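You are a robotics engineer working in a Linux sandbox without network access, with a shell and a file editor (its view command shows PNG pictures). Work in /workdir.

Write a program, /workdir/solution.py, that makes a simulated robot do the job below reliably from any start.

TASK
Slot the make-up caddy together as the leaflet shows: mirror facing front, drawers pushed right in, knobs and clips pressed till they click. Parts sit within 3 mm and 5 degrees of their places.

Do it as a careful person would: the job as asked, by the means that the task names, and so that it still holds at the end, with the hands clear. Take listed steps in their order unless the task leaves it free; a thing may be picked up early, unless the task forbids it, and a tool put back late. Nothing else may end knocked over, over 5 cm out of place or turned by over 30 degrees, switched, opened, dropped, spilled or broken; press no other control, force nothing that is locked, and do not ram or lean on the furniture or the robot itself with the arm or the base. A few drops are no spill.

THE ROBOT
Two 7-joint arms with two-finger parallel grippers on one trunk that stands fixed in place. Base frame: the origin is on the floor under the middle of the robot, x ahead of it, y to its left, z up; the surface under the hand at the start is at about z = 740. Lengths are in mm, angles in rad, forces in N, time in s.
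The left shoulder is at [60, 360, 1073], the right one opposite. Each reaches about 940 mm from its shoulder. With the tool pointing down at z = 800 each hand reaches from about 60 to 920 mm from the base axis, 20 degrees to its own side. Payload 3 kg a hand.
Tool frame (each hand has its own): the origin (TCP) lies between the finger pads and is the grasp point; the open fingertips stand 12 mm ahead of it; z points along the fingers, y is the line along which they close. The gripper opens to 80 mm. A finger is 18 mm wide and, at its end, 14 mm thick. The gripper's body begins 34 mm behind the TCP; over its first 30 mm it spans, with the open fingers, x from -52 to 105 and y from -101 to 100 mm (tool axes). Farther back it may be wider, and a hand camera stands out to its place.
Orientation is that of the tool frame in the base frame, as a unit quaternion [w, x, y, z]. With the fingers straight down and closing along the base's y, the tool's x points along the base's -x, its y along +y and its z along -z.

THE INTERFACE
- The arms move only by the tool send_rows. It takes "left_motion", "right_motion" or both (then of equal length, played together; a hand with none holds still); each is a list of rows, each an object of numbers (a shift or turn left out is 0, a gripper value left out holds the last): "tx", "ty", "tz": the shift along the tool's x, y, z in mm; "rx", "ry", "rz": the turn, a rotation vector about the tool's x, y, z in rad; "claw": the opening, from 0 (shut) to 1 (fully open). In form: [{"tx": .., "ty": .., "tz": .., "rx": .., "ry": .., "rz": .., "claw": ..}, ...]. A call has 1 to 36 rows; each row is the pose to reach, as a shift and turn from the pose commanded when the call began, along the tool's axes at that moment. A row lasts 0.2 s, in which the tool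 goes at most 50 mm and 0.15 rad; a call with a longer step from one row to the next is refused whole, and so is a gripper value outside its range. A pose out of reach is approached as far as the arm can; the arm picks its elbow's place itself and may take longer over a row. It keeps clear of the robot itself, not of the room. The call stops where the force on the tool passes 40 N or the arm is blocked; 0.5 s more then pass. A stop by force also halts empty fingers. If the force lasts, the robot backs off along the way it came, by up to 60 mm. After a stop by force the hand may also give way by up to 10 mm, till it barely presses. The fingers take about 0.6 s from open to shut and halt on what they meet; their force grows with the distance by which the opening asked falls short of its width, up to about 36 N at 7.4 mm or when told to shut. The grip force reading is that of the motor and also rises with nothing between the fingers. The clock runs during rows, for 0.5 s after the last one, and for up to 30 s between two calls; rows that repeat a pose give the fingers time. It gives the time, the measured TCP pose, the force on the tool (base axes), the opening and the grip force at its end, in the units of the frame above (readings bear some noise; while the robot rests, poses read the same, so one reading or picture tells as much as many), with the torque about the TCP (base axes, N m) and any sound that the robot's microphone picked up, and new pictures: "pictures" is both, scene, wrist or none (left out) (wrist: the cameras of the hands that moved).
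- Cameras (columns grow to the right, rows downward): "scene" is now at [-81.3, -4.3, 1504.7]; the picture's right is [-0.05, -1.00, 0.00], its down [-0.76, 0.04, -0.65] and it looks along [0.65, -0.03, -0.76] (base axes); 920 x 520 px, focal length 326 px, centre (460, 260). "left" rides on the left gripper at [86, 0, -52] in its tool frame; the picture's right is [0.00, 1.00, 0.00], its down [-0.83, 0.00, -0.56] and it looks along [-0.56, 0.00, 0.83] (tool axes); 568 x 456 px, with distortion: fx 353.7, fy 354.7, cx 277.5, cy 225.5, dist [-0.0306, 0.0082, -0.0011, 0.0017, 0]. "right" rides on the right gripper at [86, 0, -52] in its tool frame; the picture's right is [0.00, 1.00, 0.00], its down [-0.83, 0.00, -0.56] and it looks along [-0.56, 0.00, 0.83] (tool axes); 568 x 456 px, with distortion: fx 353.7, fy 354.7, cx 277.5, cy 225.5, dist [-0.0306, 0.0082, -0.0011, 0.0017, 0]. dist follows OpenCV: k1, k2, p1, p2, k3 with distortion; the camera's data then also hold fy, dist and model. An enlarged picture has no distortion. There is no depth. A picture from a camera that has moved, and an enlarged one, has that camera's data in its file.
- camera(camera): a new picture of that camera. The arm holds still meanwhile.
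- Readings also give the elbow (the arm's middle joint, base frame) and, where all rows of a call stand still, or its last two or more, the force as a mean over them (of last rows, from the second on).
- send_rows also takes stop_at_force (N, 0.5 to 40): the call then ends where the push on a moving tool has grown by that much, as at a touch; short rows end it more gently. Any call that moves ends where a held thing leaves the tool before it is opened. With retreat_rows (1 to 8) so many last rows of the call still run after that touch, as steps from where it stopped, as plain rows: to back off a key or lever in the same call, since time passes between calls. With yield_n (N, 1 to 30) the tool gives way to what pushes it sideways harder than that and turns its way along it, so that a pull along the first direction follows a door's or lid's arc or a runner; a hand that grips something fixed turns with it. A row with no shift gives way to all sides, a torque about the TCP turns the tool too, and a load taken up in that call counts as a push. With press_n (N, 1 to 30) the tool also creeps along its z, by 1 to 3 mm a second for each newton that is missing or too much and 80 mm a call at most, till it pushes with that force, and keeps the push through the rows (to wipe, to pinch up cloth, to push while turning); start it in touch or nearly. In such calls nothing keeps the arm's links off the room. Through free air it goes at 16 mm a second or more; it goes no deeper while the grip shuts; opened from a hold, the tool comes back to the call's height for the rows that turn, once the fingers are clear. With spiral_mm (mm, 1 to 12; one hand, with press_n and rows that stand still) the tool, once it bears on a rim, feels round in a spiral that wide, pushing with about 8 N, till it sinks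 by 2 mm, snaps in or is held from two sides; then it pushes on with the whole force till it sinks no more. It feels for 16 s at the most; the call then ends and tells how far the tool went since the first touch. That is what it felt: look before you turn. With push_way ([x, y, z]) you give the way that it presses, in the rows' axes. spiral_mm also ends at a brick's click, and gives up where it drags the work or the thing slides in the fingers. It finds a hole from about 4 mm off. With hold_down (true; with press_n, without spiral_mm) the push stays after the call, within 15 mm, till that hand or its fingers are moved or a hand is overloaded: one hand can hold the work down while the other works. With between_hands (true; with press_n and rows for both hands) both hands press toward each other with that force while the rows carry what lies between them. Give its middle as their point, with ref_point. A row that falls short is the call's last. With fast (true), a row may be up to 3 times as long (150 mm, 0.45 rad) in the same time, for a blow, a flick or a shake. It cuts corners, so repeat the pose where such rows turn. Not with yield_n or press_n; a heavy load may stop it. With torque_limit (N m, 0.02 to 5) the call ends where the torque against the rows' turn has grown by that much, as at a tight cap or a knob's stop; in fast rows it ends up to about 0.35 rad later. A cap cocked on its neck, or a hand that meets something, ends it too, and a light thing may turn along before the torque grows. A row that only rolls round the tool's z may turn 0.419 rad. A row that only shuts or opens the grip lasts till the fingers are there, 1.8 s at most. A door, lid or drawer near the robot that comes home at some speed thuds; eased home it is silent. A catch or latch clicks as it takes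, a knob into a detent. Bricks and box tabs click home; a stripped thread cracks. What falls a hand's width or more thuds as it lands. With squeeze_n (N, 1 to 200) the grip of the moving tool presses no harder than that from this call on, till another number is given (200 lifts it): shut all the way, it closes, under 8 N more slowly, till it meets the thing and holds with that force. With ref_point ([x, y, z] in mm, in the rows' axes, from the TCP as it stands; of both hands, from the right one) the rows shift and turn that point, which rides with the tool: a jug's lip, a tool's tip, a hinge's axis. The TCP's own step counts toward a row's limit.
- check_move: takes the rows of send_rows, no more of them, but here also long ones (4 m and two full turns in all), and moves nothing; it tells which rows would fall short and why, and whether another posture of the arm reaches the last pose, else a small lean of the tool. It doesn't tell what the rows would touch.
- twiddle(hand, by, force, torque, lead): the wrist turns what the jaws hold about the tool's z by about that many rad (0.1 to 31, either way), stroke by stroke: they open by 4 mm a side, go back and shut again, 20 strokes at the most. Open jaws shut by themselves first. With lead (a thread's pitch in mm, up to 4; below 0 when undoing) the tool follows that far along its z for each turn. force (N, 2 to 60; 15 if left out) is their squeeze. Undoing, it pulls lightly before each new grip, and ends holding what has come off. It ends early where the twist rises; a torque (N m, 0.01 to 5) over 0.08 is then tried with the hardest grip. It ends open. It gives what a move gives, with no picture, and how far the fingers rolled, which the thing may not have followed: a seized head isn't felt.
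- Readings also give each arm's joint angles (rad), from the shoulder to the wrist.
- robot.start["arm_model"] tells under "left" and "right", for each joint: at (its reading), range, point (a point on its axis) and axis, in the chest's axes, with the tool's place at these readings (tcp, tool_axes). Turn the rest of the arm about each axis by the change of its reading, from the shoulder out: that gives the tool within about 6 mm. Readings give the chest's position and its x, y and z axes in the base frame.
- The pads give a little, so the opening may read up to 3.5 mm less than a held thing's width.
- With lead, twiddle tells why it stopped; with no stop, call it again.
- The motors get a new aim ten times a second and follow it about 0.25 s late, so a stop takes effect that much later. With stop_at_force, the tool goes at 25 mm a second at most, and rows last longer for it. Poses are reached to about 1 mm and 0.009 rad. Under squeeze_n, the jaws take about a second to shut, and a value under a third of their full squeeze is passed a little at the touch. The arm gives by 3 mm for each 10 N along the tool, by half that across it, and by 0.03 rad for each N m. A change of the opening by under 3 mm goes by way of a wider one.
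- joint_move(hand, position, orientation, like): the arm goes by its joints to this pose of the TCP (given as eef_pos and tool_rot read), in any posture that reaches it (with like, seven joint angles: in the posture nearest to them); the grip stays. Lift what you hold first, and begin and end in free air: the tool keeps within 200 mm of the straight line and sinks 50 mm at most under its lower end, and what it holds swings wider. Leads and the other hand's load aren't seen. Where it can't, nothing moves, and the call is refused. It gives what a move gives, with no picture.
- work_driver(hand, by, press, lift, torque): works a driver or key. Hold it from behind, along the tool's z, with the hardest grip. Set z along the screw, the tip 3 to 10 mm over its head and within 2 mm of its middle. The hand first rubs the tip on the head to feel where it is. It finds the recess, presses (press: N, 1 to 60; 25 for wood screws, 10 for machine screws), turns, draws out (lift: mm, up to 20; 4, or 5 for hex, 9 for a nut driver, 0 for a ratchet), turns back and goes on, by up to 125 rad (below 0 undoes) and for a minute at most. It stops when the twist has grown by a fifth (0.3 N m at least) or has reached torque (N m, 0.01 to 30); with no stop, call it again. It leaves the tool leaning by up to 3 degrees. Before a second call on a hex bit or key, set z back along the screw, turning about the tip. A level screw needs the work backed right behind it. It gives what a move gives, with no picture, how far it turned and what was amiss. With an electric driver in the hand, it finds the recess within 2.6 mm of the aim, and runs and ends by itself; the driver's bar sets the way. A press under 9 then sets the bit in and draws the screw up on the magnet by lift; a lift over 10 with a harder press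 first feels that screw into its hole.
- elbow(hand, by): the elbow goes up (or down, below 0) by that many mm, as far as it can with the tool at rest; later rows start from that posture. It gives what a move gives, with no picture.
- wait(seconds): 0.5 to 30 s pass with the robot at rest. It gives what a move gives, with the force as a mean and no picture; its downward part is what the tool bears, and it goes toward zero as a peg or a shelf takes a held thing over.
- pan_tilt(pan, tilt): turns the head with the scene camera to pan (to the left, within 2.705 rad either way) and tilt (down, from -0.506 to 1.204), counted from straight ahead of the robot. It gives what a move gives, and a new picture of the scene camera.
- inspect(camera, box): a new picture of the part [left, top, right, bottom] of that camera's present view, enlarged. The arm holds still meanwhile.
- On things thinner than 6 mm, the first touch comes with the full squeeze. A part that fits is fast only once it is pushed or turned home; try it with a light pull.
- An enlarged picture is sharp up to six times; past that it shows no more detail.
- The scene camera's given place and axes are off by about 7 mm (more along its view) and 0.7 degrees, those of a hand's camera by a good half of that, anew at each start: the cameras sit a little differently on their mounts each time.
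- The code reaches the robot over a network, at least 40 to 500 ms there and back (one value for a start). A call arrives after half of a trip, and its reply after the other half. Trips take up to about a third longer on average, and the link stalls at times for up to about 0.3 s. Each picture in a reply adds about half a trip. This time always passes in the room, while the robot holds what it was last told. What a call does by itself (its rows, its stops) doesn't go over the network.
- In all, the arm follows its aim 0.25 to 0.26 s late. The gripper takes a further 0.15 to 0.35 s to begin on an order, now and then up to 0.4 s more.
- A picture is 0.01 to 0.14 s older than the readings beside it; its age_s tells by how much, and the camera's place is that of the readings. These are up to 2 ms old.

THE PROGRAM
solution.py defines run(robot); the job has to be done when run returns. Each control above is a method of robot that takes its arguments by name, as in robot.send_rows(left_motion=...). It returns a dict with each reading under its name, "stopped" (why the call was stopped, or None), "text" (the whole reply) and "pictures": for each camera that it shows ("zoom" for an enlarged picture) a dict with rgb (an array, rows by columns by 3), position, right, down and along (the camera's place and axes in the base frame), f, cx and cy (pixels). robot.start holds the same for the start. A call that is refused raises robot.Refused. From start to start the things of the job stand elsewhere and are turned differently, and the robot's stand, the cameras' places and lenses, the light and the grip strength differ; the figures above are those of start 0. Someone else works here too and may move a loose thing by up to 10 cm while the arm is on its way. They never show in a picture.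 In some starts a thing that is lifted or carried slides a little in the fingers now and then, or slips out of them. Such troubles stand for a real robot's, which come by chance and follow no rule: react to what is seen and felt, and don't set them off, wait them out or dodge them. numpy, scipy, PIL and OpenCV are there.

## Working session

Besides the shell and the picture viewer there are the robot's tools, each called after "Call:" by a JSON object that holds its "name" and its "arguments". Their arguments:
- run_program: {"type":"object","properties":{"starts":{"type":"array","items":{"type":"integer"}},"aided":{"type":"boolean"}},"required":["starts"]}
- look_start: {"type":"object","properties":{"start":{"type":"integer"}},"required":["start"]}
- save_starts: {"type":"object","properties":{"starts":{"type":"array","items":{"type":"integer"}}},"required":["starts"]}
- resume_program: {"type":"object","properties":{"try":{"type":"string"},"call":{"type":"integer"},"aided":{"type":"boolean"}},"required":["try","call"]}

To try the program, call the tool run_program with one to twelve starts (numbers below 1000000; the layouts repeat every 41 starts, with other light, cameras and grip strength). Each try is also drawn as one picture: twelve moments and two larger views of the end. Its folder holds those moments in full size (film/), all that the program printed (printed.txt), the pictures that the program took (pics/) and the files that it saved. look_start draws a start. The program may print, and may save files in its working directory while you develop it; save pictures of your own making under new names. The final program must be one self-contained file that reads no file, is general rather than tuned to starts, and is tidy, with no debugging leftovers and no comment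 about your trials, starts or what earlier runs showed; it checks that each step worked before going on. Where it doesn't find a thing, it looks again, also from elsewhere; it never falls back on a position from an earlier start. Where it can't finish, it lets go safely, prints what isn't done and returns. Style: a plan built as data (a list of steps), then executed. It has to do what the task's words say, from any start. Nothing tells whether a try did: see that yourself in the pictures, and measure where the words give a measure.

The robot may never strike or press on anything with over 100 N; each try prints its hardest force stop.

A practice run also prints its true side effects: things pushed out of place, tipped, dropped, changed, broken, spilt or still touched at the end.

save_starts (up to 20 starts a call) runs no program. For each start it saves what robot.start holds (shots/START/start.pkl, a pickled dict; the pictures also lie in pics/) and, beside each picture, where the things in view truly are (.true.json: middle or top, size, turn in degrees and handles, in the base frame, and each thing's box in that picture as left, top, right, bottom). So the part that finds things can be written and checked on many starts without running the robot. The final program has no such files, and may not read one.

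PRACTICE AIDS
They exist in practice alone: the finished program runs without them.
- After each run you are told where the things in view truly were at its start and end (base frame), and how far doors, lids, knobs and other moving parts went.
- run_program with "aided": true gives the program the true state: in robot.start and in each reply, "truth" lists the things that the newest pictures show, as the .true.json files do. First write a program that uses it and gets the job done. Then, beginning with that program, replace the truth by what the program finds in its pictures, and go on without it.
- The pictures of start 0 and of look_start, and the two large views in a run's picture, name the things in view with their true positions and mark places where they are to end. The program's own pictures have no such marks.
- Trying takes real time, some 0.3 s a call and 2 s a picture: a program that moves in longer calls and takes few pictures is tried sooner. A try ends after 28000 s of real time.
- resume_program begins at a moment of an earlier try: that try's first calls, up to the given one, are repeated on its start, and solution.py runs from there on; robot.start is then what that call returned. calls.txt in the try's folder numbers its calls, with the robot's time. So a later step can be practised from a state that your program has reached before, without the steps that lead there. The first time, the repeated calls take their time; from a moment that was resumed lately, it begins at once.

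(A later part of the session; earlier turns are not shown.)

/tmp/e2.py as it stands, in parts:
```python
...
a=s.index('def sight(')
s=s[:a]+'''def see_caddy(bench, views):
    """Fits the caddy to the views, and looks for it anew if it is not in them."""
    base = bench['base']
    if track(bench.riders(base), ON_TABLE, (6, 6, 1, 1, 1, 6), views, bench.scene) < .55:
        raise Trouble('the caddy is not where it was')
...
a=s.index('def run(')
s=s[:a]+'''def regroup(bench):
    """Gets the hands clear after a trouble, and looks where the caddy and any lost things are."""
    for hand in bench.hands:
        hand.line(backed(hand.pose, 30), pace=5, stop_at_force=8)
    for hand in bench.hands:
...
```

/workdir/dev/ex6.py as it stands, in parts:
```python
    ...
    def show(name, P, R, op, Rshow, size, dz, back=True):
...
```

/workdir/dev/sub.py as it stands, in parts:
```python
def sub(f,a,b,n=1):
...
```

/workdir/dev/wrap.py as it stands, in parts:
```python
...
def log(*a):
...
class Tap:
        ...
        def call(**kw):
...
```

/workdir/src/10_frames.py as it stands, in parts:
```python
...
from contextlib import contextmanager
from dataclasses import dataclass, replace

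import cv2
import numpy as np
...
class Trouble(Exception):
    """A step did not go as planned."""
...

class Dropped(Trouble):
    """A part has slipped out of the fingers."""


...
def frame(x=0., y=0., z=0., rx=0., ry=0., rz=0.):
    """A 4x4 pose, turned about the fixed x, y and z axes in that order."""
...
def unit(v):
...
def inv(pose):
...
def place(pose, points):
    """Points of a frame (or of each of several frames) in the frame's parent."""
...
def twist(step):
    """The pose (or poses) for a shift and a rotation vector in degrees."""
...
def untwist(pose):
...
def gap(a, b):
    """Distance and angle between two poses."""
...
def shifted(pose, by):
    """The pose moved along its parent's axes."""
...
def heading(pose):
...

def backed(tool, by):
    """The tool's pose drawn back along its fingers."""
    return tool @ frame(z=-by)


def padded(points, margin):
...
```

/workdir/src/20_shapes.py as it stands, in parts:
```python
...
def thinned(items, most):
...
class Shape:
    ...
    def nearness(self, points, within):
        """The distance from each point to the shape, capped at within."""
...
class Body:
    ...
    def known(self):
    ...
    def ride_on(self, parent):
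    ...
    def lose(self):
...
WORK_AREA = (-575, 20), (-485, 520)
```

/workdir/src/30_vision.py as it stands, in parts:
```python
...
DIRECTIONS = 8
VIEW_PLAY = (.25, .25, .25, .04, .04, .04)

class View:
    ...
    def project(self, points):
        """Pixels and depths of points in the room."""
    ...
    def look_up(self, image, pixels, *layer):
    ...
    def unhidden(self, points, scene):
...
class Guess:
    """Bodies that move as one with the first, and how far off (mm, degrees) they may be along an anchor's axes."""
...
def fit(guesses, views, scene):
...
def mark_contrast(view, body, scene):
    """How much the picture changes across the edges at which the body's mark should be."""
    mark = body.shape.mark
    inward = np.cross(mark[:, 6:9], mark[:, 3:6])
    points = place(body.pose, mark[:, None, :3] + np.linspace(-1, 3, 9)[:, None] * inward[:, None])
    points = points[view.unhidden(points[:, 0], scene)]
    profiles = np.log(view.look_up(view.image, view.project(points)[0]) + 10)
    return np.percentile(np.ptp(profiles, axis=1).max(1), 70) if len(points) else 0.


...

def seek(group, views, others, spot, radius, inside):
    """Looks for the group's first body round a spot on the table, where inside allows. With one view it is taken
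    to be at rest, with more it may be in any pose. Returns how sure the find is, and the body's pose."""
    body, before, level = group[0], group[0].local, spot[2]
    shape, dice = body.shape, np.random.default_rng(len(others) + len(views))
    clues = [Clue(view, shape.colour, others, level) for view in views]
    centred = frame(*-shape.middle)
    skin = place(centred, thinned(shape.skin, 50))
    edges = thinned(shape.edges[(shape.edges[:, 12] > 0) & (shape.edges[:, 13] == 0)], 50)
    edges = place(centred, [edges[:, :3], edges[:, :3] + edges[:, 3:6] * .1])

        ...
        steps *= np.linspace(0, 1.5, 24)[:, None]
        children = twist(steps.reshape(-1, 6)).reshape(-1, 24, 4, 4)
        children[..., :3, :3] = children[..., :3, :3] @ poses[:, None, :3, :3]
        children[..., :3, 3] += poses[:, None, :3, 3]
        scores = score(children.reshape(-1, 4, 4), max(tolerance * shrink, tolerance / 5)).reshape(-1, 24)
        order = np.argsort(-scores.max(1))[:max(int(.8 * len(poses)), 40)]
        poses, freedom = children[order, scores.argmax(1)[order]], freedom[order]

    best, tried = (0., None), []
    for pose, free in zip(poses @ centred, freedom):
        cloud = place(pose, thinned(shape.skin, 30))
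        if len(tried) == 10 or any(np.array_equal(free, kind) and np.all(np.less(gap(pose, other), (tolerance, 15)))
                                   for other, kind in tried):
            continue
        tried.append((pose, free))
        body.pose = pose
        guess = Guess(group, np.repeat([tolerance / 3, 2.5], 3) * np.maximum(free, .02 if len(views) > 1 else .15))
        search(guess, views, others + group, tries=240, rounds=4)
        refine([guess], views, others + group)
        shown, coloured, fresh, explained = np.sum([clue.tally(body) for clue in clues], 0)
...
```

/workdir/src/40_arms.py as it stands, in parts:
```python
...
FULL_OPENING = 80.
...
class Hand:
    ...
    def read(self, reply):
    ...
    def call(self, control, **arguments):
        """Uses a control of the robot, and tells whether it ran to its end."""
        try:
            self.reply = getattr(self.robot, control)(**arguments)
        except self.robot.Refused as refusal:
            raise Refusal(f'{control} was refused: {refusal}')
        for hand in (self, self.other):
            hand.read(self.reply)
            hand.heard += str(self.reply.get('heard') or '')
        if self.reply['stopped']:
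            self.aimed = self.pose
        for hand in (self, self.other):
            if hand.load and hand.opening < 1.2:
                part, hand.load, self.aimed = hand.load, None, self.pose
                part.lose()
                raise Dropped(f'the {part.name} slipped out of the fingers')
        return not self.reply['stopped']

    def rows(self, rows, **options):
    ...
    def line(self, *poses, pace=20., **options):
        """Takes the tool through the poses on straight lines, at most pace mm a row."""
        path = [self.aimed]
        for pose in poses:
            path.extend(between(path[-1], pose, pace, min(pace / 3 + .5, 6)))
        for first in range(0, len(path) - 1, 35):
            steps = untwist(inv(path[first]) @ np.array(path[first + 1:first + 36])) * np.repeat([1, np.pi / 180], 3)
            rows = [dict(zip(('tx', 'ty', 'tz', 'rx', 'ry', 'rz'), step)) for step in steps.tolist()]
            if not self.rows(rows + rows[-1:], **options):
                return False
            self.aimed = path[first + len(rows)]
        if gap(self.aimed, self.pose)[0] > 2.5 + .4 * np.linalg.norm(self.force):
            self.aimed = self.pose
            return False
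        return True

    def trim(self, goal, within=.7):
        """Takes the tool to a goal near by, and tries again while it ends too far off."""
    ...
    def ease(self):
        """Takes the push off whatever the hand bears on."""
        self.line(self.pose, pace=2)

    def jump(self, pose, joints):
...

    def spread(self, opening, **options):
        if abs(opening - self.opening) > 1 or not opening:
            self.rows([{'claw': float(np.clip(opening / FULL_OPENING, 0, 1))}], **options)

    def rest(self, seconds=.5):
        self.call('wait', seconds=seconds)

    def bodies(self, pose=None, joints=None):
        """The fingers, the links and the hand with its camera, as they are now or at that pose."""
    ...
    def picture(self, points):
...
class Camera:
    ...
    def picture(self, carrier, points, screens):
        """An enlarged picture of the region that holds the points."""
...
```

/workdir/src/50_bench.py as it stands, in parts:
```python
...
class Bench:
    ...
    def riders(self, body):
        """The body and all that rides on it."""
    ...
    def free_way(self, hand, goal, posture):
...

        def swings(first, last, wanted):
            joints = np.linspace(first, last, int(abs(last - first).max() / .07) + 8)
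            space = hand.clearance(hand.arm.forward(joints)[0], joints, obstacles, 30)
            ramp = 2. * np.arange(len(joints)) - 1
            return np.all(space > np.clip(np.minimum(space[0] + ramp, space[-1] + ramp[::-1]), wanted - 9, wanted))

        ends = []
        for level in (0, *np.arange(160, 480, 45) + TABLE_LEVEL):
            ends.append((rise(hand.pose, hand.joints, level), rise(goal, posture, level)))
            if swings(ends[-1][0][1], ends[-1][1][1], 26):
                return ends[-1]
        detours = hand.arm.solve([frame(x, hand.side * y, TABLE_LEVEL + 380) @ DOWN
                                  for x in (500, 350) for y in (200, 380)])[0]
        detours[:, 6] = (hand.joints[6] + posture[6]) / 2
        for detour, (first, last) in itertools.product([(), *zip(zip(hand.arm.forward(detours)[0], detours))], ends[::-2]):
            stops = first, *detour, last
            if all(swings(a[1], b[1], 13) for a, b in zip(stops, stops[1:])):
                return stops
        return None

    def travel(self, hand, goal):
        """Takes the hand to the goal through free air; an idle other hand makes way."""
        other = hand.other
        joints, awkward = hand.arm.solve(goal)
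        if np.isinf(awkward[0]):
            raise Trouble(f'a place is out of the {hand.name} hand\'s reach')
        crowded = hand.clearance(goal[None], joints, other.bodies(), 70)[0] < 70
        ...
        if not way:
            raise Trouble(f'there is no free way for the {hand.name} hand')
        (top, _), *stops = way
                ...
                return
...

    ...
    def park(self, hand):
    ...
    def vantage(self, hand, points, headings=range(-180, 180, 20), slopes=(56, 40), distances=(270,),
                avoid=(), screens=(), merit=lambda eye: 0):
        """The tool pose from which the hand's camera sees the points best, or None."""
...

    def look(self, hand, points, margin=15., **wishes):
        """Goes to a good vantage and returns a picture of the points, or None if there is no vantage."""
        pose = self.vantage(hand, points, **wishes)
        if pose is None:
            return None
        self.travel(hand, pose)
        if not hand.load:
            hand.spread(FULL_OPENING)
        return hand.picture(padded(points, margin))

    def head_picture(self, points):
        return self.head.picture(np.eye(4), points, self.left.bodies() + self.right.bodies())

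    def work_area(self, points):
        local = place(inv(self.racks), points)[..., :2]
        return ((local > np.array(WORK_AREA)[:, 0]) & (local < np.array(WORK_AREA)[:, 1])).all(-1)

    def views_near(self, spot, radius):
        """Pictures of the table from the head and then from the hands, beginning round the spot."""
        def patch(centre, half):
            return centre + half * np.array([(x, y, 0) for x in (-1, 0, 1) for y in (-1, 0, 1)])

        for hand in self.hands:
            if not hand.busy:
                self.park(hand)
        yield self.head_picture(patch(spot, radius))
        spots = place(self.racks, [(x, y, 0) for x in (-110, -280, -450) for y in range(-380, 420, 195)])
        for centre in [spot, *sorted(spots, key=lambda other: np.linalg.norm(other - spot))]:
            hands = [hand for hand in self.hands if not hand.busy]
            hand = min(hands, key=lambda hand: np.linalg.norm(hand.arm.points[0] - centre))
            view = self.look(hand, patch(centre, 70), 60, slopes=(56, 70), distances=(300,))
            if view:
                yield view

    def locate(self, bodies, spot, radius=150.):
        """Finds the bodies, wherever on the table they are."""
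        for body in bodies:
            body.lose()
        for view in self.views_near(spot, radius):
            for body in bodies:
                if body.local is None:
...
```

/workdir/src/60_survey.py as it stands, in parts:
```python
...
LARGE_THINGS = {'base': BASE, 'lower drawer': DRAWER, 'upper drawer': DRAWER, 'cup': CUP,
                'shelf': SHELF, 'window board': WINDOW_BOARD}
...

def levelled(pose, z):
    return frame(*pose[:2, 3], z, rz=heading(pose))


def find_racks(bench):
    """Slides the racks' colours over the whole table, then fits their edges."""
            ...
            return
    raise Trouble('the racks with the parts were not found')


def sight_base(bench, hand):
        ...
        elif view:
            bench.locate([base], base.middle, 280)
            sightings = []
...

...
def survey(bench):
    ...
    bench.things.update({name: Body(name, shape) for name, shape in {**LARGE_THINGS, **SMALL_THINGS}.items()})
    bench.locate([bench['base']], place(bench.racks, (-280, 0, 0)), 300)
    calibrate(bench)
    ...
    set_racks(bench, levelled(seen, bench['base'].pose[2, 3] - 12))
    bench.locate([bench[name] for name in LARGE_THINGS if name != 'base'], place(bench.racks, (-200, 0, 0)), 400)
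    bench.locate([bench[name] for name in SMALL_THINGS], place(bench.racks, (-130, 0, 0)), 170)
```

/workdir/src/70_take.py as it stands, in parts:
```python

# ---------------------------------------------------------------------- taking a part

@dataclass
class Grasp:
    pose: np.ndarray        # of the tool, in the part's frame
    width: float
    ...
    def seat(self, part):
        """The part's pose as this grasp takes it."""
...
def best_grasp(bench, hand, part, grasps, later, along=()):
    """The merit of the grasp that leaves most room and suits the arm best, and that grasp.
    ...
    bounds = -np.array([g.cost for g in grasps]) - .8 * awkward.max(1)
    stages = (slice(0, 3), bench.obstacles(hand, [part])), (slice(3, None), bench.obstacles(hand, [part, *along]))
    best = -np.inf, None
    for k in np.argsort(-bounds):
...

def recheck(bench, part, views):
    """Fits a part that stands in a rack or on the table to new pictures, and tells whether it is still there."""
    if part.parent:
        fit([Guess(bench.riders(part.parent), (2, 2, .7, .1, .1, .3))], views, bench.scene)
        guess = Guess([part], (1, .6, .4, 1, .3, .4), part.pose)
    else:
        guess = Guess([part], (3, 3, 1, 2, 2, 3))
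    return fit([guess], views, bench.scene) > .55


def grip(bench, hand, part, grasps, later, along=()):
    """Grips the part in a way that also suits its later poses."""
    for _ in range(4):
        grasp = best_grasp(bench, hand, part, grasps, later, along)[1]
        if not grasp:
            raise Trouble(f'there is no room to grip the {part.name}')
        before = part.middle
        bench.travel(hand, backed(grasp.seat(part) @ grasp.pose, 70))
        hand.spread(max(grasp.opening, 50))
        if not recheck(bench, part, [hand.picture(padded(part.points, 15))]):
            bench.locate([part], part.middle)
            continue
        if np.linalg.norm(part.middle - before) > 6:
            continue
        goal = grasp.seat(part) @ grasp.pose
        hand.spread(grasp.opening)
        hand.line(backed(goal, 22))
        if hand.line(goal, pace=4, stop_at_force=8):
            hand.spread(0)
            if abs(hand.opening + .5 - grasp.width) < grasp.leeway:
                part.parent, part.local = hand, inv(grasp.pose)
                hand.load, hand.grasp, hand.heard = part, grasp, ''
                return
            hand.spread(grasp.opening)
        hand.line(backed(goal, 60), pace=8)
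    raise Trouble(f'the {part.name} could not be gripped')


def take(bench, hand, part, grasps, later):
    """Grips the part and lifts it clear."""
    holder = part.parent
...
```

```bash
cd /workdir && ls runs/022_start11 | grep -v "^f[0-9]\|^state"; ls runs/022_start11/film runs/022_start11/pics | head -30; tail -32 runs/022_start11/log.txt | cut -c1-150;  python dev/replay.py 022_start12 15 -n 2>&1 | cut -c1-600 | head -14
```

```text
calls.txt
film
film.png
log.txt
pics
printed.txt
solution.py
runs/022_start11/film:
00_0s.png
01_33s.png
02_88s.png
03_139s.png
04_219s.png
05_315s.png
06_504s.png
07_698s.png
08_873s.png
09_1024s.png
10_1260s.png
11_1452s.png

runs/022_start11/pics:
000_left.json
000_left.png
000_right.json
000_right.png
000_scene.json
000_scene.png
006_scene.json
006_scene.png
007_zoom.json
007_zoom.png
008_zoom.json
008_zoom.png
009_zoom.json
009_zoom.png
012_zoom.json
  PLACED cup [-3.33  0.51  1.68 -0.13  0.43  0.05] [3.45 0.45]
  f202 2.9s track base [ 0.05  0.01  0.03  0.   -0.    0.  ] sup 0.69
  f203 0.0s track cup [-0.01  0.04 -0.04  0.07 -0.01  0.05] sup 0.84
  PLACED cup [-3.33  0.61  1.64 -0.05  0.42  0.1 ] [3.45 0.44]
TROUBLE the cup does not sit right
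#760 1449.7 l joint n1 [0 0 0]   -> [ 339.6  390.1 1140.3] F [ 0.7 -0.2 -0.5] T [-0.01 -0.01  0.  ] w 79.3  
#761 1451.7 r joint n1 [0 0 0]   -> [ 340.  -390.1 1140.3] F [ 0.3  0.1 -0.2] T [ 0.01  0.01 -0.03] w 80.0  
end clock 1452 real 1638 calls 761
wall rack None [577.9  175.89 739.51   0.05   0.1   -0.11]
right post wall base [48.84 -0.44 -0.41  0.01  0.13 90.21]
left post wall base [-48.07  -0.88   0.16  -0.05   0.3   90.12]
right side wall base [113.24  -0.48  -0.49   0.41   0.05  90.  ]
left side wall base [-113.55   -0.21   -0.83    0.01   -0.58   90.04]
pocket rack None [746.94 192.43 739.6    0.03   0.08  -0.29]
right pocket front base [ 87.11 -45.35   0.35   0.54   0.24   0.32]
left pocket front base [ -87.86  -46.8     0.53   -0.07   -0.34 -179.78]
right divider base [87.86  0.4  -0.03 -0.06 -0.23 -0.24]
left divider base [-87.23  -0.65  -0.08  -0.1    0.39 179.66]
mirror base [ -0.67  19.78 113.17  -0.04   0.35   0.02]
back rack None [770.97 -75.08 740.13  -0.08  -0.13  -0.12]
back board base [-0.4  46.01  0.14 -0.13  0.01 -0.07]
stand None [ 724.89 -358.79  739.58    0.      0.     -0.12]
base None [487.6  -50.28 750.7   -0.45  -0.38  -0.37]
lower drawer base [-1.02 -5.11  0.67  0.33  0.06  0.1 ]
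upper drawer base [ 0.88 -7.48 48.8   0.41  0.19 -0.12]
cup base [-84.33  24.11   1.64  -0.05   0.42   0.1 ]
shelf base [-0.47 -3.25 44.27  0.6  -0.1  -0.11]
window board base [ 0.86 -7.98 89.5   0.23 -0.16  0.17]
left clip base [-47.85  19.27 152.54   0.1    0.2   90.28]
right clip base [ 48.87  19.83 151.27  -0.58  -0.38  89.33]
lower knob base [ -0.89 -55.8   18.91  89.99   0.03   0.07]
upper knob base [  0.73 -55.33  67.94  90.14  -0.76  -0.53]
lower drawer
      no way right [ 340. -390. 1140.] -> [ 455.5  -443.63  833.12] [ 0.47  0.16 -0.87] [-0.11 -0.91 -0.    2.65  0.    1.4  -0.11] [-0.12  0.13 -0.02  2.65  2.01  0.25  0.69] [('room wall', [30.0, 30.0, 30.0, 30.0, 30.0, 30.0, 30.0, 30.0, 30.0, 30.0, 28.0, 21.0, 16.0, 13.0, 11.0, 11.0, 12.0, 15.0, 10.0, 3.0])]
      no way right [ 340. -390. 1140.] -> [ 455.5  -443.63  833.12] [ 0.47  0.16 -0.87] [-0.11 -0.91 -0.    2.65  0.    1.4  -0.11] [-0.12  0.13 -0.02  2.65  2.01  0.25  0.69] [('room wall', [30.0, 30.0, 30.0, 30.0, 30.0, 30.0, 30.0, 30.0, 30.0, 30.0, 28.0, 21.0, 16.0, 13.0, 11.0, 11.0, 12.0, 15.0, 10.0, 3.0])]
Traceback (most recent call last):
  File "/workdir/dev/replay.py", line 17, in <module>
    R.label=label; builtins.print(label); action(B,*args)
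                                          ~~~~~~^^^^^^^^^
  File "/workdir/src/80_set.py", line 232, in mount
    take(bench, hand, part, job.grasps, job.path(base.pose))
    ~~~~^^^^^^^^^^^^^^^^^^^^^^^^^^^^^^^^^^^^^^^^^^^^^^^^^^^^
  File "/workdir/src/70_take.py", line 99, in take
    grip(bench, hand, part, grasps, later)
    ~~~~^^^^^^^^^^^^^^^^^^^^^^^^^^^^^^^^^^
  File "/workdir/src/70_take.py", line 75, in grip
```

```bash
cd /workdir && for s in 1 3 4 5 6 7 8 9 10 11 12; do echo "--- $s"; awk '/^== step/{st=$3} / find /{ if (st>0) print st, $0}' runs/022_start$s/log.txt | cut -c1-120 | head -8; done; grep -h "| \(cup\|shelf\|window board\|lower drawer\|upper drawer\|.* clip\|.* knob\) \[" runs/022*/log.txt | awk '{for(i=1;i<=NF;i++) if($i=="sup" && $(i+1)<0.66) print}' | cut -c1-120
```

```text
--- 1
--- 3
2   f032 1.3s find left clip q 0.81 [ 632.57 -380.99  739.86   -0.19    0.06  148.33]
--- 4
--- 5
12   f085 1.0s find cup q 0.80 [ 453.19  320.31  739.68    1.51    0.97 -179.35]
--- 6
5   f045 1.0s find left clip q 0.71 [411.74 280.62 739.63  -0.21   0.01  14.33]
--- 7
2   f034 2.9s find lower knob q 0.61 [ 505.45 -387.58  746.74  -36.29   82.59   37.54]
--- 8
2   f033 0.7s find right clip q 0.73 [ 670.54 -180.17  739.06    0.07    0.15    0.69]
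--- 9
2   f036 2.8s find lower knob q 0.43 [516.05 357.75 756.12 179.85  -0.39   0.18]
2   f037 2.5s find lower knob q 0.59 [519.24 360.44 755.92 179.97  -0.33   0.07]
5   f050 1.0s find cup q 0.84 [410.01 302.38 739.74  -0.95  -1.52 136.76]
5   f052 3.1s find lower knob q 0.71 [401.05 124.   746.32  10.71  87.55 -11.07]
--- 10
2   f034 1.5s find left clip q 0.85 [ 589.82 -379.59  739.86    0.09    0.01  -14.1 ]
2   f036 5.8s find lower knob q 0.76 [ 550.41 -359.72  755.72 -179.9     1.83   -0.26]
5   f050 2.7s find lower knob q 0.91 [ 391.12 -356.67  755.95 -180.     -0.41   -0.03]
5   f052 2.4s find lower knob q 0.70 [ 560.38 -374.13  746.43  -97.2    42.73  100.7 ]
6   f056 1.5s find right side wall q 0.00 None
6   f057 0.1s find right side wall q 0.00 None
6   f058 0.1s find right side wall q 0.00 None
6   f059 0.1s find right side wall q 0.00 None
--- 11
12   f092 1.0s find cup q 0.79 [432.79 324.38 739.19  -1.18  -1.31 153.08]
--- 12
2   f033 1.8s find left clip q 0.70 [ 470.31 -359.08  740.      0.26   -0.03  150.91]
2   f035 0.9s find right clip q 0.81 [ 508.8  -359.13  739.99    0.05    0.15  122.03]
13   f104 9.6s find lower drawer q 0.90 [ 389.15 -380.51  739.6     0.13    0.09 -146.14]
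  f049 0.1s | lower knob [0. 0. 0. 0. 0. 0.] sup 0.00 n 74
  f102 0.2s | shelf [ 4.69 -3.96 -2.13 -5.53  1.57  0.12] sup 0.64 n 373
  f138 0.1s | upper knob [ 0.81  0.43  0.78 -0.03 -0.01  0.84] sup 0.60 n 85
  f102 0.3s | shelf [ 2.58 -1.62 -2.48 -1.43 -0.33 -0.46] sup 0.60 n 372
  f051 0.2s | lower knob [-0.66  0.93 -0.04 -0.59  0.38 -0.02] sup 0.59 n 103
```

```bash
cd /workdir && cp -r src src_bak_2130 && cat > /tmp/e1.py <<'EOF'
exec(open('dev/sub.py').read())
f='src/10_frames.py'
sub(f,'''from dataclasses import dataclass, replace
''','''from dataclasses import dataclass, replace
from functools import lru_cache
''')
sub(f,'''class Dropped(Trouble):
    """A part has slipped out of the fingers."""
''','''class NoWay(Trouble):
    """No free way to a place is known."""


class Missing(Trouble):
    """A thing is nowhere to be seen."""
''')
sub(f,'''def backed(tool, by):''','''def levelled(pose, z):
    return frame(*pose[:2, 3], z, rz=heading(pose))


def backed(tool, by):''')
f='src/60_survey.py'
sub(f,'''def levelled(pose, z):
    return frame(*pose[:2, 3], z, rz=heading(pose))


''','')
f='src/40_arms.py'
sub(f,"raise Dropped(","raise Trouble(")
sub(f,"> 2.5 + .4 * np.linalg.norm(self.force)","> 6 + .4 * np.linalg.norm(self.force)")
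sub(f,'''        self.line(self.pose, pace=2)
''','''        if np.linalg.norm(self.force) > 5:
            self.line(self.pose, pace=2)
''')
sub(f,'''    def spread(self, opening, **options):
        if abs(opening - self.opening) > 1 or not opening:
            self.rows([{'claw': float(np.clip(opening / FULL_OPENING, 0, 1))}], **options)

    def rest(self, seconds=.5):
        self.call('wait', seconds=seconds)
''','''    def spread(self, opening):
        """Opens or shuts the fingers, and tells whether they got there or to a hold."""
        if opening and abs(opening - self.opening) < 1:
            return True
        return self.rows([{'claw': float(np.clip(opening / FULL_OPENING, 0, 1))}])
''')
f='src/30_vision.py'
sub(f,'''    """How much the picture changes across the edges at which the body's mark should be."""''',
'''    """How much the picture changes across the edges at which the body's mark should be; None if they don't show."""''')
sub(f,'''    points = points[view.unhidden(points[:, 0], scene)]
    profiles = np.log(view.look_up(view.image, view.project(points)[0]) + 10)
    return np.percentile(np.ptp(profiles, axis=1).max(1), 70) if len(points) else 0.
''','''    shown = view.unhidden(points[:, 0], scene)
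    if shown.mean() < .6 or unit(view.pose[:3, 3] - points[0, 0]) @ body.pose[:3, :3] @ mark[0, 6:9] < .3:
        return None
    profiles = np.log(view.look_up(view.image, view.project(points[shown])[0]) + 10)
    return np.percentile(np.ptp(profiles, axis=1).max(1), 70)
''')
sub(f,'''def seek(group, views, others, spot, radius, inside):
    """Looks for the group's first body round a spot on the table, where inside allows. With one view it is taken
    to be at rest, with more it may be in any pose. Returns how sure the find is, and the body's pose."""''',
'''def seek(group, views, others, spot, radius, inside, hint=None):
    """Looks for the group's first body round a spot on the table, where inside allows. With one view it is taken
    to be at rest, with more it may be in any pose. Returns how sure the find is, and the body's pose."""''')
sub(f,'''    best, tried = (0., None), []
    for pose, free in zip(poses @ centred, freedom):
        cloud = place(pose, thinned(shape.skin, 30))
''','''    best, tried = (0., None), []
    hints = [] if hint is None else [(hint, tumbled)]
    for pose, free in [*hints, *zip(poses @ centred, freedom)]:
''')
f='src/50_bench.py'
sub(f,'''        def swings(first, last, wanted):''','''        def swings(first, last, least, wanted):''')
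sub(f,"wanted - 9, wanted))","least, wanted))")
sub(f,"ends[-1][1][1], 26)","ends[-1][1][1], 17, 26)")
sub(f,"swings(a[1], b[1], 13)","swings(a[1], b[1], 0, 12)")
sub(f,"raise Trouble(f'a place is out","raise NoWay(f'a place is out")
sub(f,"raise Trouble(f'there is no free way","raise NoWay(f'there is no free way")
s=open(f).read()
i=s.index('    def look(self, hand, points')
s=s[:i]+'''    def look(self, hand, points, margin=15., **wishes):
        """Goes to a good vantage and returns a picture of the points, or None if there is no vantage."""
        pose = self.vantage(hand, points, **wishes)
        if pose is None:
            return None
        try:
            self.travel(hand, pose)
        except NoWay:
            return None
        if not hand.load:
            hand.spread(FULL_OPENING)
        return hand.picture(padded(points, margin))

    def look_with_either(self, points, margin=15., **wishes):
        """Like look, with whichever hand is free and nearest."""
        middle = points.mean(0)
        hands = sorted(self.hands, key=lambda hand: (bool(hand.load), np.linalg.norm(hand.arm.points[0] - middle)))
        views = (self.look(hand, points, margin, **wishes) for hand in hands if not hand.busy)
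        return next(filter(None, views), None)

    def look_round(self, points, margin, distance):
        """Pictures of the points from three sides that differ as much as they can."""
        middle, views = points.mean(0), []

        def unlike(eye):
            return 3 * min([1] + [np.linalg.norm(unit(eye - middle) - unit(view.pose[:3, 3] - middle)) for view in views])

        for _ in range(3):
            view = self.look_with_either(points, margin, headings=range(-180, 180, 30), slopes=(56, 40, 75),
                                         distances=(distance,), merit=unlike)
            views += [view] if view else []
        return views

    def head_picture(self, points):
        return self.head.picture(np.eye(4), points, self.left.bodies() + self.right.bodies())

    # ------------------------------------------------------------------ finding

    def work_area(self, points):
        local = place(inv(self.racks), points)[..., :2]
        return ((local > np.array(WORK_AREA)[:, 0]) & (local < np.array(WORK_AREA)[:, 1])).all(-1)

    def sweep(self, spot, radius):
        """Pictures of patches of the table, with each patch's middle and radius; the first are round the spot."""
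        def patch(centre, half):
            return centre + half * np.array([(x, y, 0) for x in (-1, 0, 1) for y in (-1, 0, 1)])

        spot = np.r_[spot[:2], self.racks[2, 3]]
        centres = place(self.racks, [(x, y, 0) for x in (-100, -280, -460) for y in range(-380, 420, 195)])
        centres = [spot, *sorted(centres, key=lambda centre: np.linalg.norm(centre - spot))]
        for count, centre in enumerate(centres):
            if count < 2:
                for hand in self.hands:
                    if not hand.busy:
                        self.park(hand)
                middle, reach = (place(self.racks, (-250, 0, 0)), 520) if count else (spot, radius)
                yield [self.head_picture(patch(middle, reach))], middle, reach
            yield self.look_round(patch(centre, 70), 90, 370), centre, 160

    def seek(self, body, views, spot, radius, hint=None):
        group = self.riders(body)
        others = [thing for thing in self.scene + self.surroundings[1:] if thing not in group]
        spot = np.r_[spot[:2], self.racks[2, 3]]
        return seek(group, views, others, spot, radius, self.work_area, hint) if views else (0., None)

    def examine(self, body, pose):
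        """Looks at a find from near by and from several sides, and keeps it if those pictures bear it out."""
        size = body.shape.size
        for _ in range(2):
            body.pose = pose
            before = body.middle
            try:
                views = self.look_round(body.points, 25 + size / 6, 230 + size / 2)
            finally:
                body.local = None
            quality, pose = self.seek(body, views, before, 20 + size / 4, pose)
            if quality < .25:
                return
            if quality > .45 and np.linalg.norm(place(pose, body.shape.middle) - before) < 25 + size / 6:
                body.pose = pose
                return self.orient(body, views)

    def orient(self, body, views=()):
        """Where a body's outline is the same two ways round, its mark tells which way it is."""
        shape, mark = body.shape, body.shape.mark
        if mark is None:
            body.pose = max(body.pose, body.pose @ shape.flip, key=lambda pose: pose[2, 2])
            return

        def signs(views):
            """The evidence in the views for the present way round, and against it."""
            found = []
            for sign in (1, -1):
                contrasts = [mark_contrast(view, body, self.scene) for view in views]
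                found += [sign * (contrast - MARK_CONTRAST) for contrast in contrasts if contrast is not None]
                body.pose = body.pose @ shape.flip
            return found

        if len(self.riders(body)) > 1:
            return
        if (body.pose[:3, :3] @ mark[0, 6:9]) @ (-.3, 0, 1) < (body.pose @ shape.flip)[:3, :3] @ mark[0, 6:9] @ (-.3, 0, 1):
            body.pose = body.pose @ shape.flip
        found = signs(views)
        for _ in range(2):
            if not found:
                points, normal = place(body.pose, mark[:, :3] + mark[:, 6:9]), body.pose[:3, :3] @ mark[0, 6:9]
                view = self.look_with_either(points, shape.size / 3, merit=lambda eye: unit(eye - points[0]) @ normal)
                if view:
                    fit([Guess([body], (4, 4, 1, .2, .2, 1))], [view], self.scene)
                body.pose = body.pose @ shape.flip
                found = signs([view] if view else [])
        if sum(found) < 0:
            body.pose = body.pose @ shape.flip

    def locate(self, bodies, spot, radius=200., closely=True):
        """Finds the bodies, wherever on the table they are and however they lie."""
        for body in bodies:
            body.lose()
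        for views, centre, reach in self.sweep(spot, radius):
            for body in bodies:
                if body.local is None:
                    quality, pose = self.seek(body, views, centre, reach)
                    if closely and quality > .15:
                        self.examine(body, pose)
                    elif quality > .45:
                        body.pose = pose
                        self.orient(body)
            if all(body.local is not None for body in bodies):
                return
        raise Missing('not found: ' + ', '.join(body.name for body in bodies if body.local is None))
'''
open(f,'w').write(s)
sub('src/30_vision.py','''VIEW_PLAY =''','''MARK_CONTRAST = .25
VIEW_PLAY =''')
f='src/60_survey.py'
sub(f,"bench.locate([base], base.middle, 280)","bench.locate([base], base.middle, 280, closely=False)")
sub(f,"place(bench.racks, (-280, 0, 0)), 300)","place(bench.racks, (-280, 0, 0)), 300, closely=False)")
sub(f,'''    bench.locate([bench[name] for name in LARGE_THINGS if''','''    bench.orient(bench['mirror'])
    bench.locate([bench[name] for name in LARGE_THINGS if''')
EOF
python /tmp/e1.py && grep -n "rest(\|Dropped" src/*.py dev/wrap.py
```

```text
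dev/wrap.py:139:                if isinstance(e, Dropped) and SKIP_LOST: return snapshot_loss(bench, k)
```

```bash
cd /workdir && cat > /tmp/e2.py <<'EOF'
f='src/50_bench.py'
s=open(f).read()
i=s.index('    def orient(self'); j=s.index('    def locate(self')
s=s[:i]+'''    def orient(self, body, views=()):
        """Where a body's outline is the same two ways round, its mark tells which way it is."""
        mark, ways = body.shape.mark, [body.pose, body.pose @ body.shape.flip]
        if mark is None:
            body.pose = max(ways, key=lambda pose: pose[2, 2])
            return

        def evidence(pose, view):
            body.pose = pose
            if view is None or mark_contrast(view, body, self.scene) is None:
                return 0
            fit([Guess([body], (6, 6, 2, .3, .3, 1.5))], [view], self.scene)
            return (mark_contrast(view, body, self.scene) or MARK_CONTRAST) - MARK_CONTRAST

        ways.sort(key=lambda pose: pose[:3, :3] @ mark[0, 6:9] @ (.3, 0, -1))
        score = sum(evidence(ways[0], view) - evidence(ways[1], view) for view in views)
        for pose in ways:
            if abs(score) < .08:
                body.pose = pose
                points, normal = place(pose, mark[:, :3] + mark[:, 6:9]), pose[:3, :3] @ mark[0, 6:9]
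                view = self.look_with_either(np.vstack([points.repeat(len(body.points) // len(points) + 1, 0), body.points]),
                                             merit=lambda eye: unit(eye - points[0]) @ normal)
                score += evidence(ways[0], view) - evidence(ways[1], view)
        body.pose = ways[int(score < 0)]

'''+s[j:]
s=s.replace('''                view = self.look_with_either(np.vstack([points.repeat(len(body.points) // len(points) + 1, 0), body.points]),
                                             merit=lambda eye: unit(eye - points[0]) @ normal)
''','''                view = self.look_with_either(points, body.shape.size / 2, merit=lambda eye: unit(eye - points[0]) @ normal)
''')
s=s.replace('''                body.pose = pose
                return self.orient(body, views)
''','''                body.pose = pose
                return self.orient(body, views) if len(self.riders(body)) == 1 else None
''')
open(f,'w').write(s)

f='src/70_take.py'
s=open(f).read()
i=s.index('def recheck(')
s=s[:i]+'''def recheck(bench, part, views):
    """Fits a part that is about to be gripped to new pictures, and tells whether it is still there."""
    if part.parent in bench.hands:
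        guess = Guess([part], in_hand_spread(part) + [.5, .5, .5, .2, .2, .2], part.parent.pose)
    elif part.parent:
        fit([Guess(bench.riders(part.parent), (2, 2, .7, .1, .1, .3))], views, bench.scene)
        guess = Guess([part], (1, .6, .4, 1, .3, .4), part.pose)
    else:
        guess = Guess([part], (3, 3, .3, .1, .1, 3))
    return fit([guess], views, bench.scene) > .5


def in_hand_spread(part):
    """How a part may be off between the pads, along the tool's axes."""
    return np.array([1, .3, 1, .4, .5, .4] if part.shape.size < SMALL else [2, .3, 2, .4, 2, .4])


def close_on(hand, part, grasp):
    """Takes the open fingers in and shuts them. Tells whether they hold the part; if not, they are drawn back."""
    goal = grasp.seat(part) @ grasp.pose
    hand.spread(grasp.opening)
    hand.line(backed(goal, 22), pace=10, stop_at_force=None)
    hand.trim(backed(goal, 22), 1)
    if not hand.line(goal, pace=4, stop_at_force=6):
        hand.line(backed(hand.pose, .7), pace=2)
    if gap(hand.pose, goal)[0] < 3.5 and hand.spread(0) and abs(hand.opening + .5 - grasp.width) < grasp.leeway:
        off = untwist(inv(hand.pose) @ goal) * [1, 0, 1, 0, 1, 0]
        part.parent, part.local = hand, twist(off) @ inv(grasp.pose)
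        hand.load, hand.grasp, hand.heard = part, grasp, ''
        return True
    hand.spread(grasp.opening)
    hand.line(backed(goal, 60), pace=8)
    return False


def grip(bench, hand, part, grasps, later, along=()):
    """Grips the part in a way that also suits its later poses."""
    for attempt in range(6):
        grasp = best_grasp(bench, hand, part, grasps, later, along)[1]
        if not grasp:
            raise Trouble(f'there is no room to grip the {part.name}')
        before, others = part.middle, [other for other in grasps if other is not grasp]
        try:
            bench.travel(hand, backed(grasp.seat(part) @ grasp.pose, 70))
        except NoWay:
            grasps = others
            continue
        hand.spread(max(grasp.opening, 50))
        cameras = [hand] + [hand.other] * (part.parent is hand.other)
        if not recheck(bench, part, [camera.picture(padded(part.points, 15)) for camera in cameras]):
            if part.parent is hand.other:
                break
            bench.locate([part], part.middle)
        elif np.linalg.norm(part.middle - before) < 6:
            if close_on(hand, part, grasp):
                return
            if attempt and not part.parent:
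                bench.locate([part], part.middle)
    raise Trouble(f'the {part.name} could not be gripped')


def way_out(bench, hand):
    """The direction in which the load gets clear: upward, unless something is in the way there. Also tells if it is."""
    obstacles, part = bench.obstacles(hand), hand.load

    def jammed(points):
        return np.any([body.shape.nearness(place(inv(body.pose), points), 1) < -1.2 for body in obstacles], 0)

    ways = unit([part.pose[:3, 2] if hand.grasp.lean else (0, 0, 1)]
                + [(x, y, z) for z in (1, 0) for x in (-1, 0, 1) for y in (-1, 0, 1) if x or y])
    points = part.points[~jammed(part.points)]
    jams = [jammed((points + way * np.arange(5, 45, 5)[:, None, None]).reshape(-1, 3)).mean() for way in ways]
    best = np.argmin(jams + .004 * (np.arange(len(ways)) > 0))
    return ways[best], best > 0


def take(bench, hand, part, grasps, later):
    """Grips the part and lifts it clear."""
    holder = part.parent
    grip(bench, hand, part, grasps, later)
    for _ in range(5):
        way, sideways = way_out(bench, hand)
        if not hand.line(shifted(hand.aimed, 28 * way), pace=4, stop_at_force=12):
            hand.ease()
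            let_go(hand, holder)
            part.lose()
            raise Trouble(f'the {part.name} is stuck')
        if not sideways:
            return


def let_go(hand, onto):
    """Leaves the load to a body or to the table, and draws the hand back."""
    part, hand.load = hand.load, None
    part.ride_on(onto)
    hand.spread(hand.grasp.opening)
    hand.line(backed(hand.aimed, 25), pace=5)
    hand.line(backed(hand.aimed, 45))
'''
s=s.replace("pace=10, stop_at_force=None)","pace=12)")
s=s.replace('''# ---------------------------------------------------------------------- taking a part
''','''# ---------------------------------------------------------------------- taking a part

SMALL = 50      # the size that knobs and clips stay under

''')
s=s.replace('''    stages = (slice(0, 3), bench.obstacles(hand, [part])), (slice(3, None), bench.obstacles(hand, [part, *along]))
''','''    stages = (slice(0, 3), bench.obstacles(hand, [part])), (slice(3, None), bench.obstacles(hand, [part, *along]))
''')
open(f,'w').write(s)
EOF
python /tmp/e2.py
```

```text
(no output)
```

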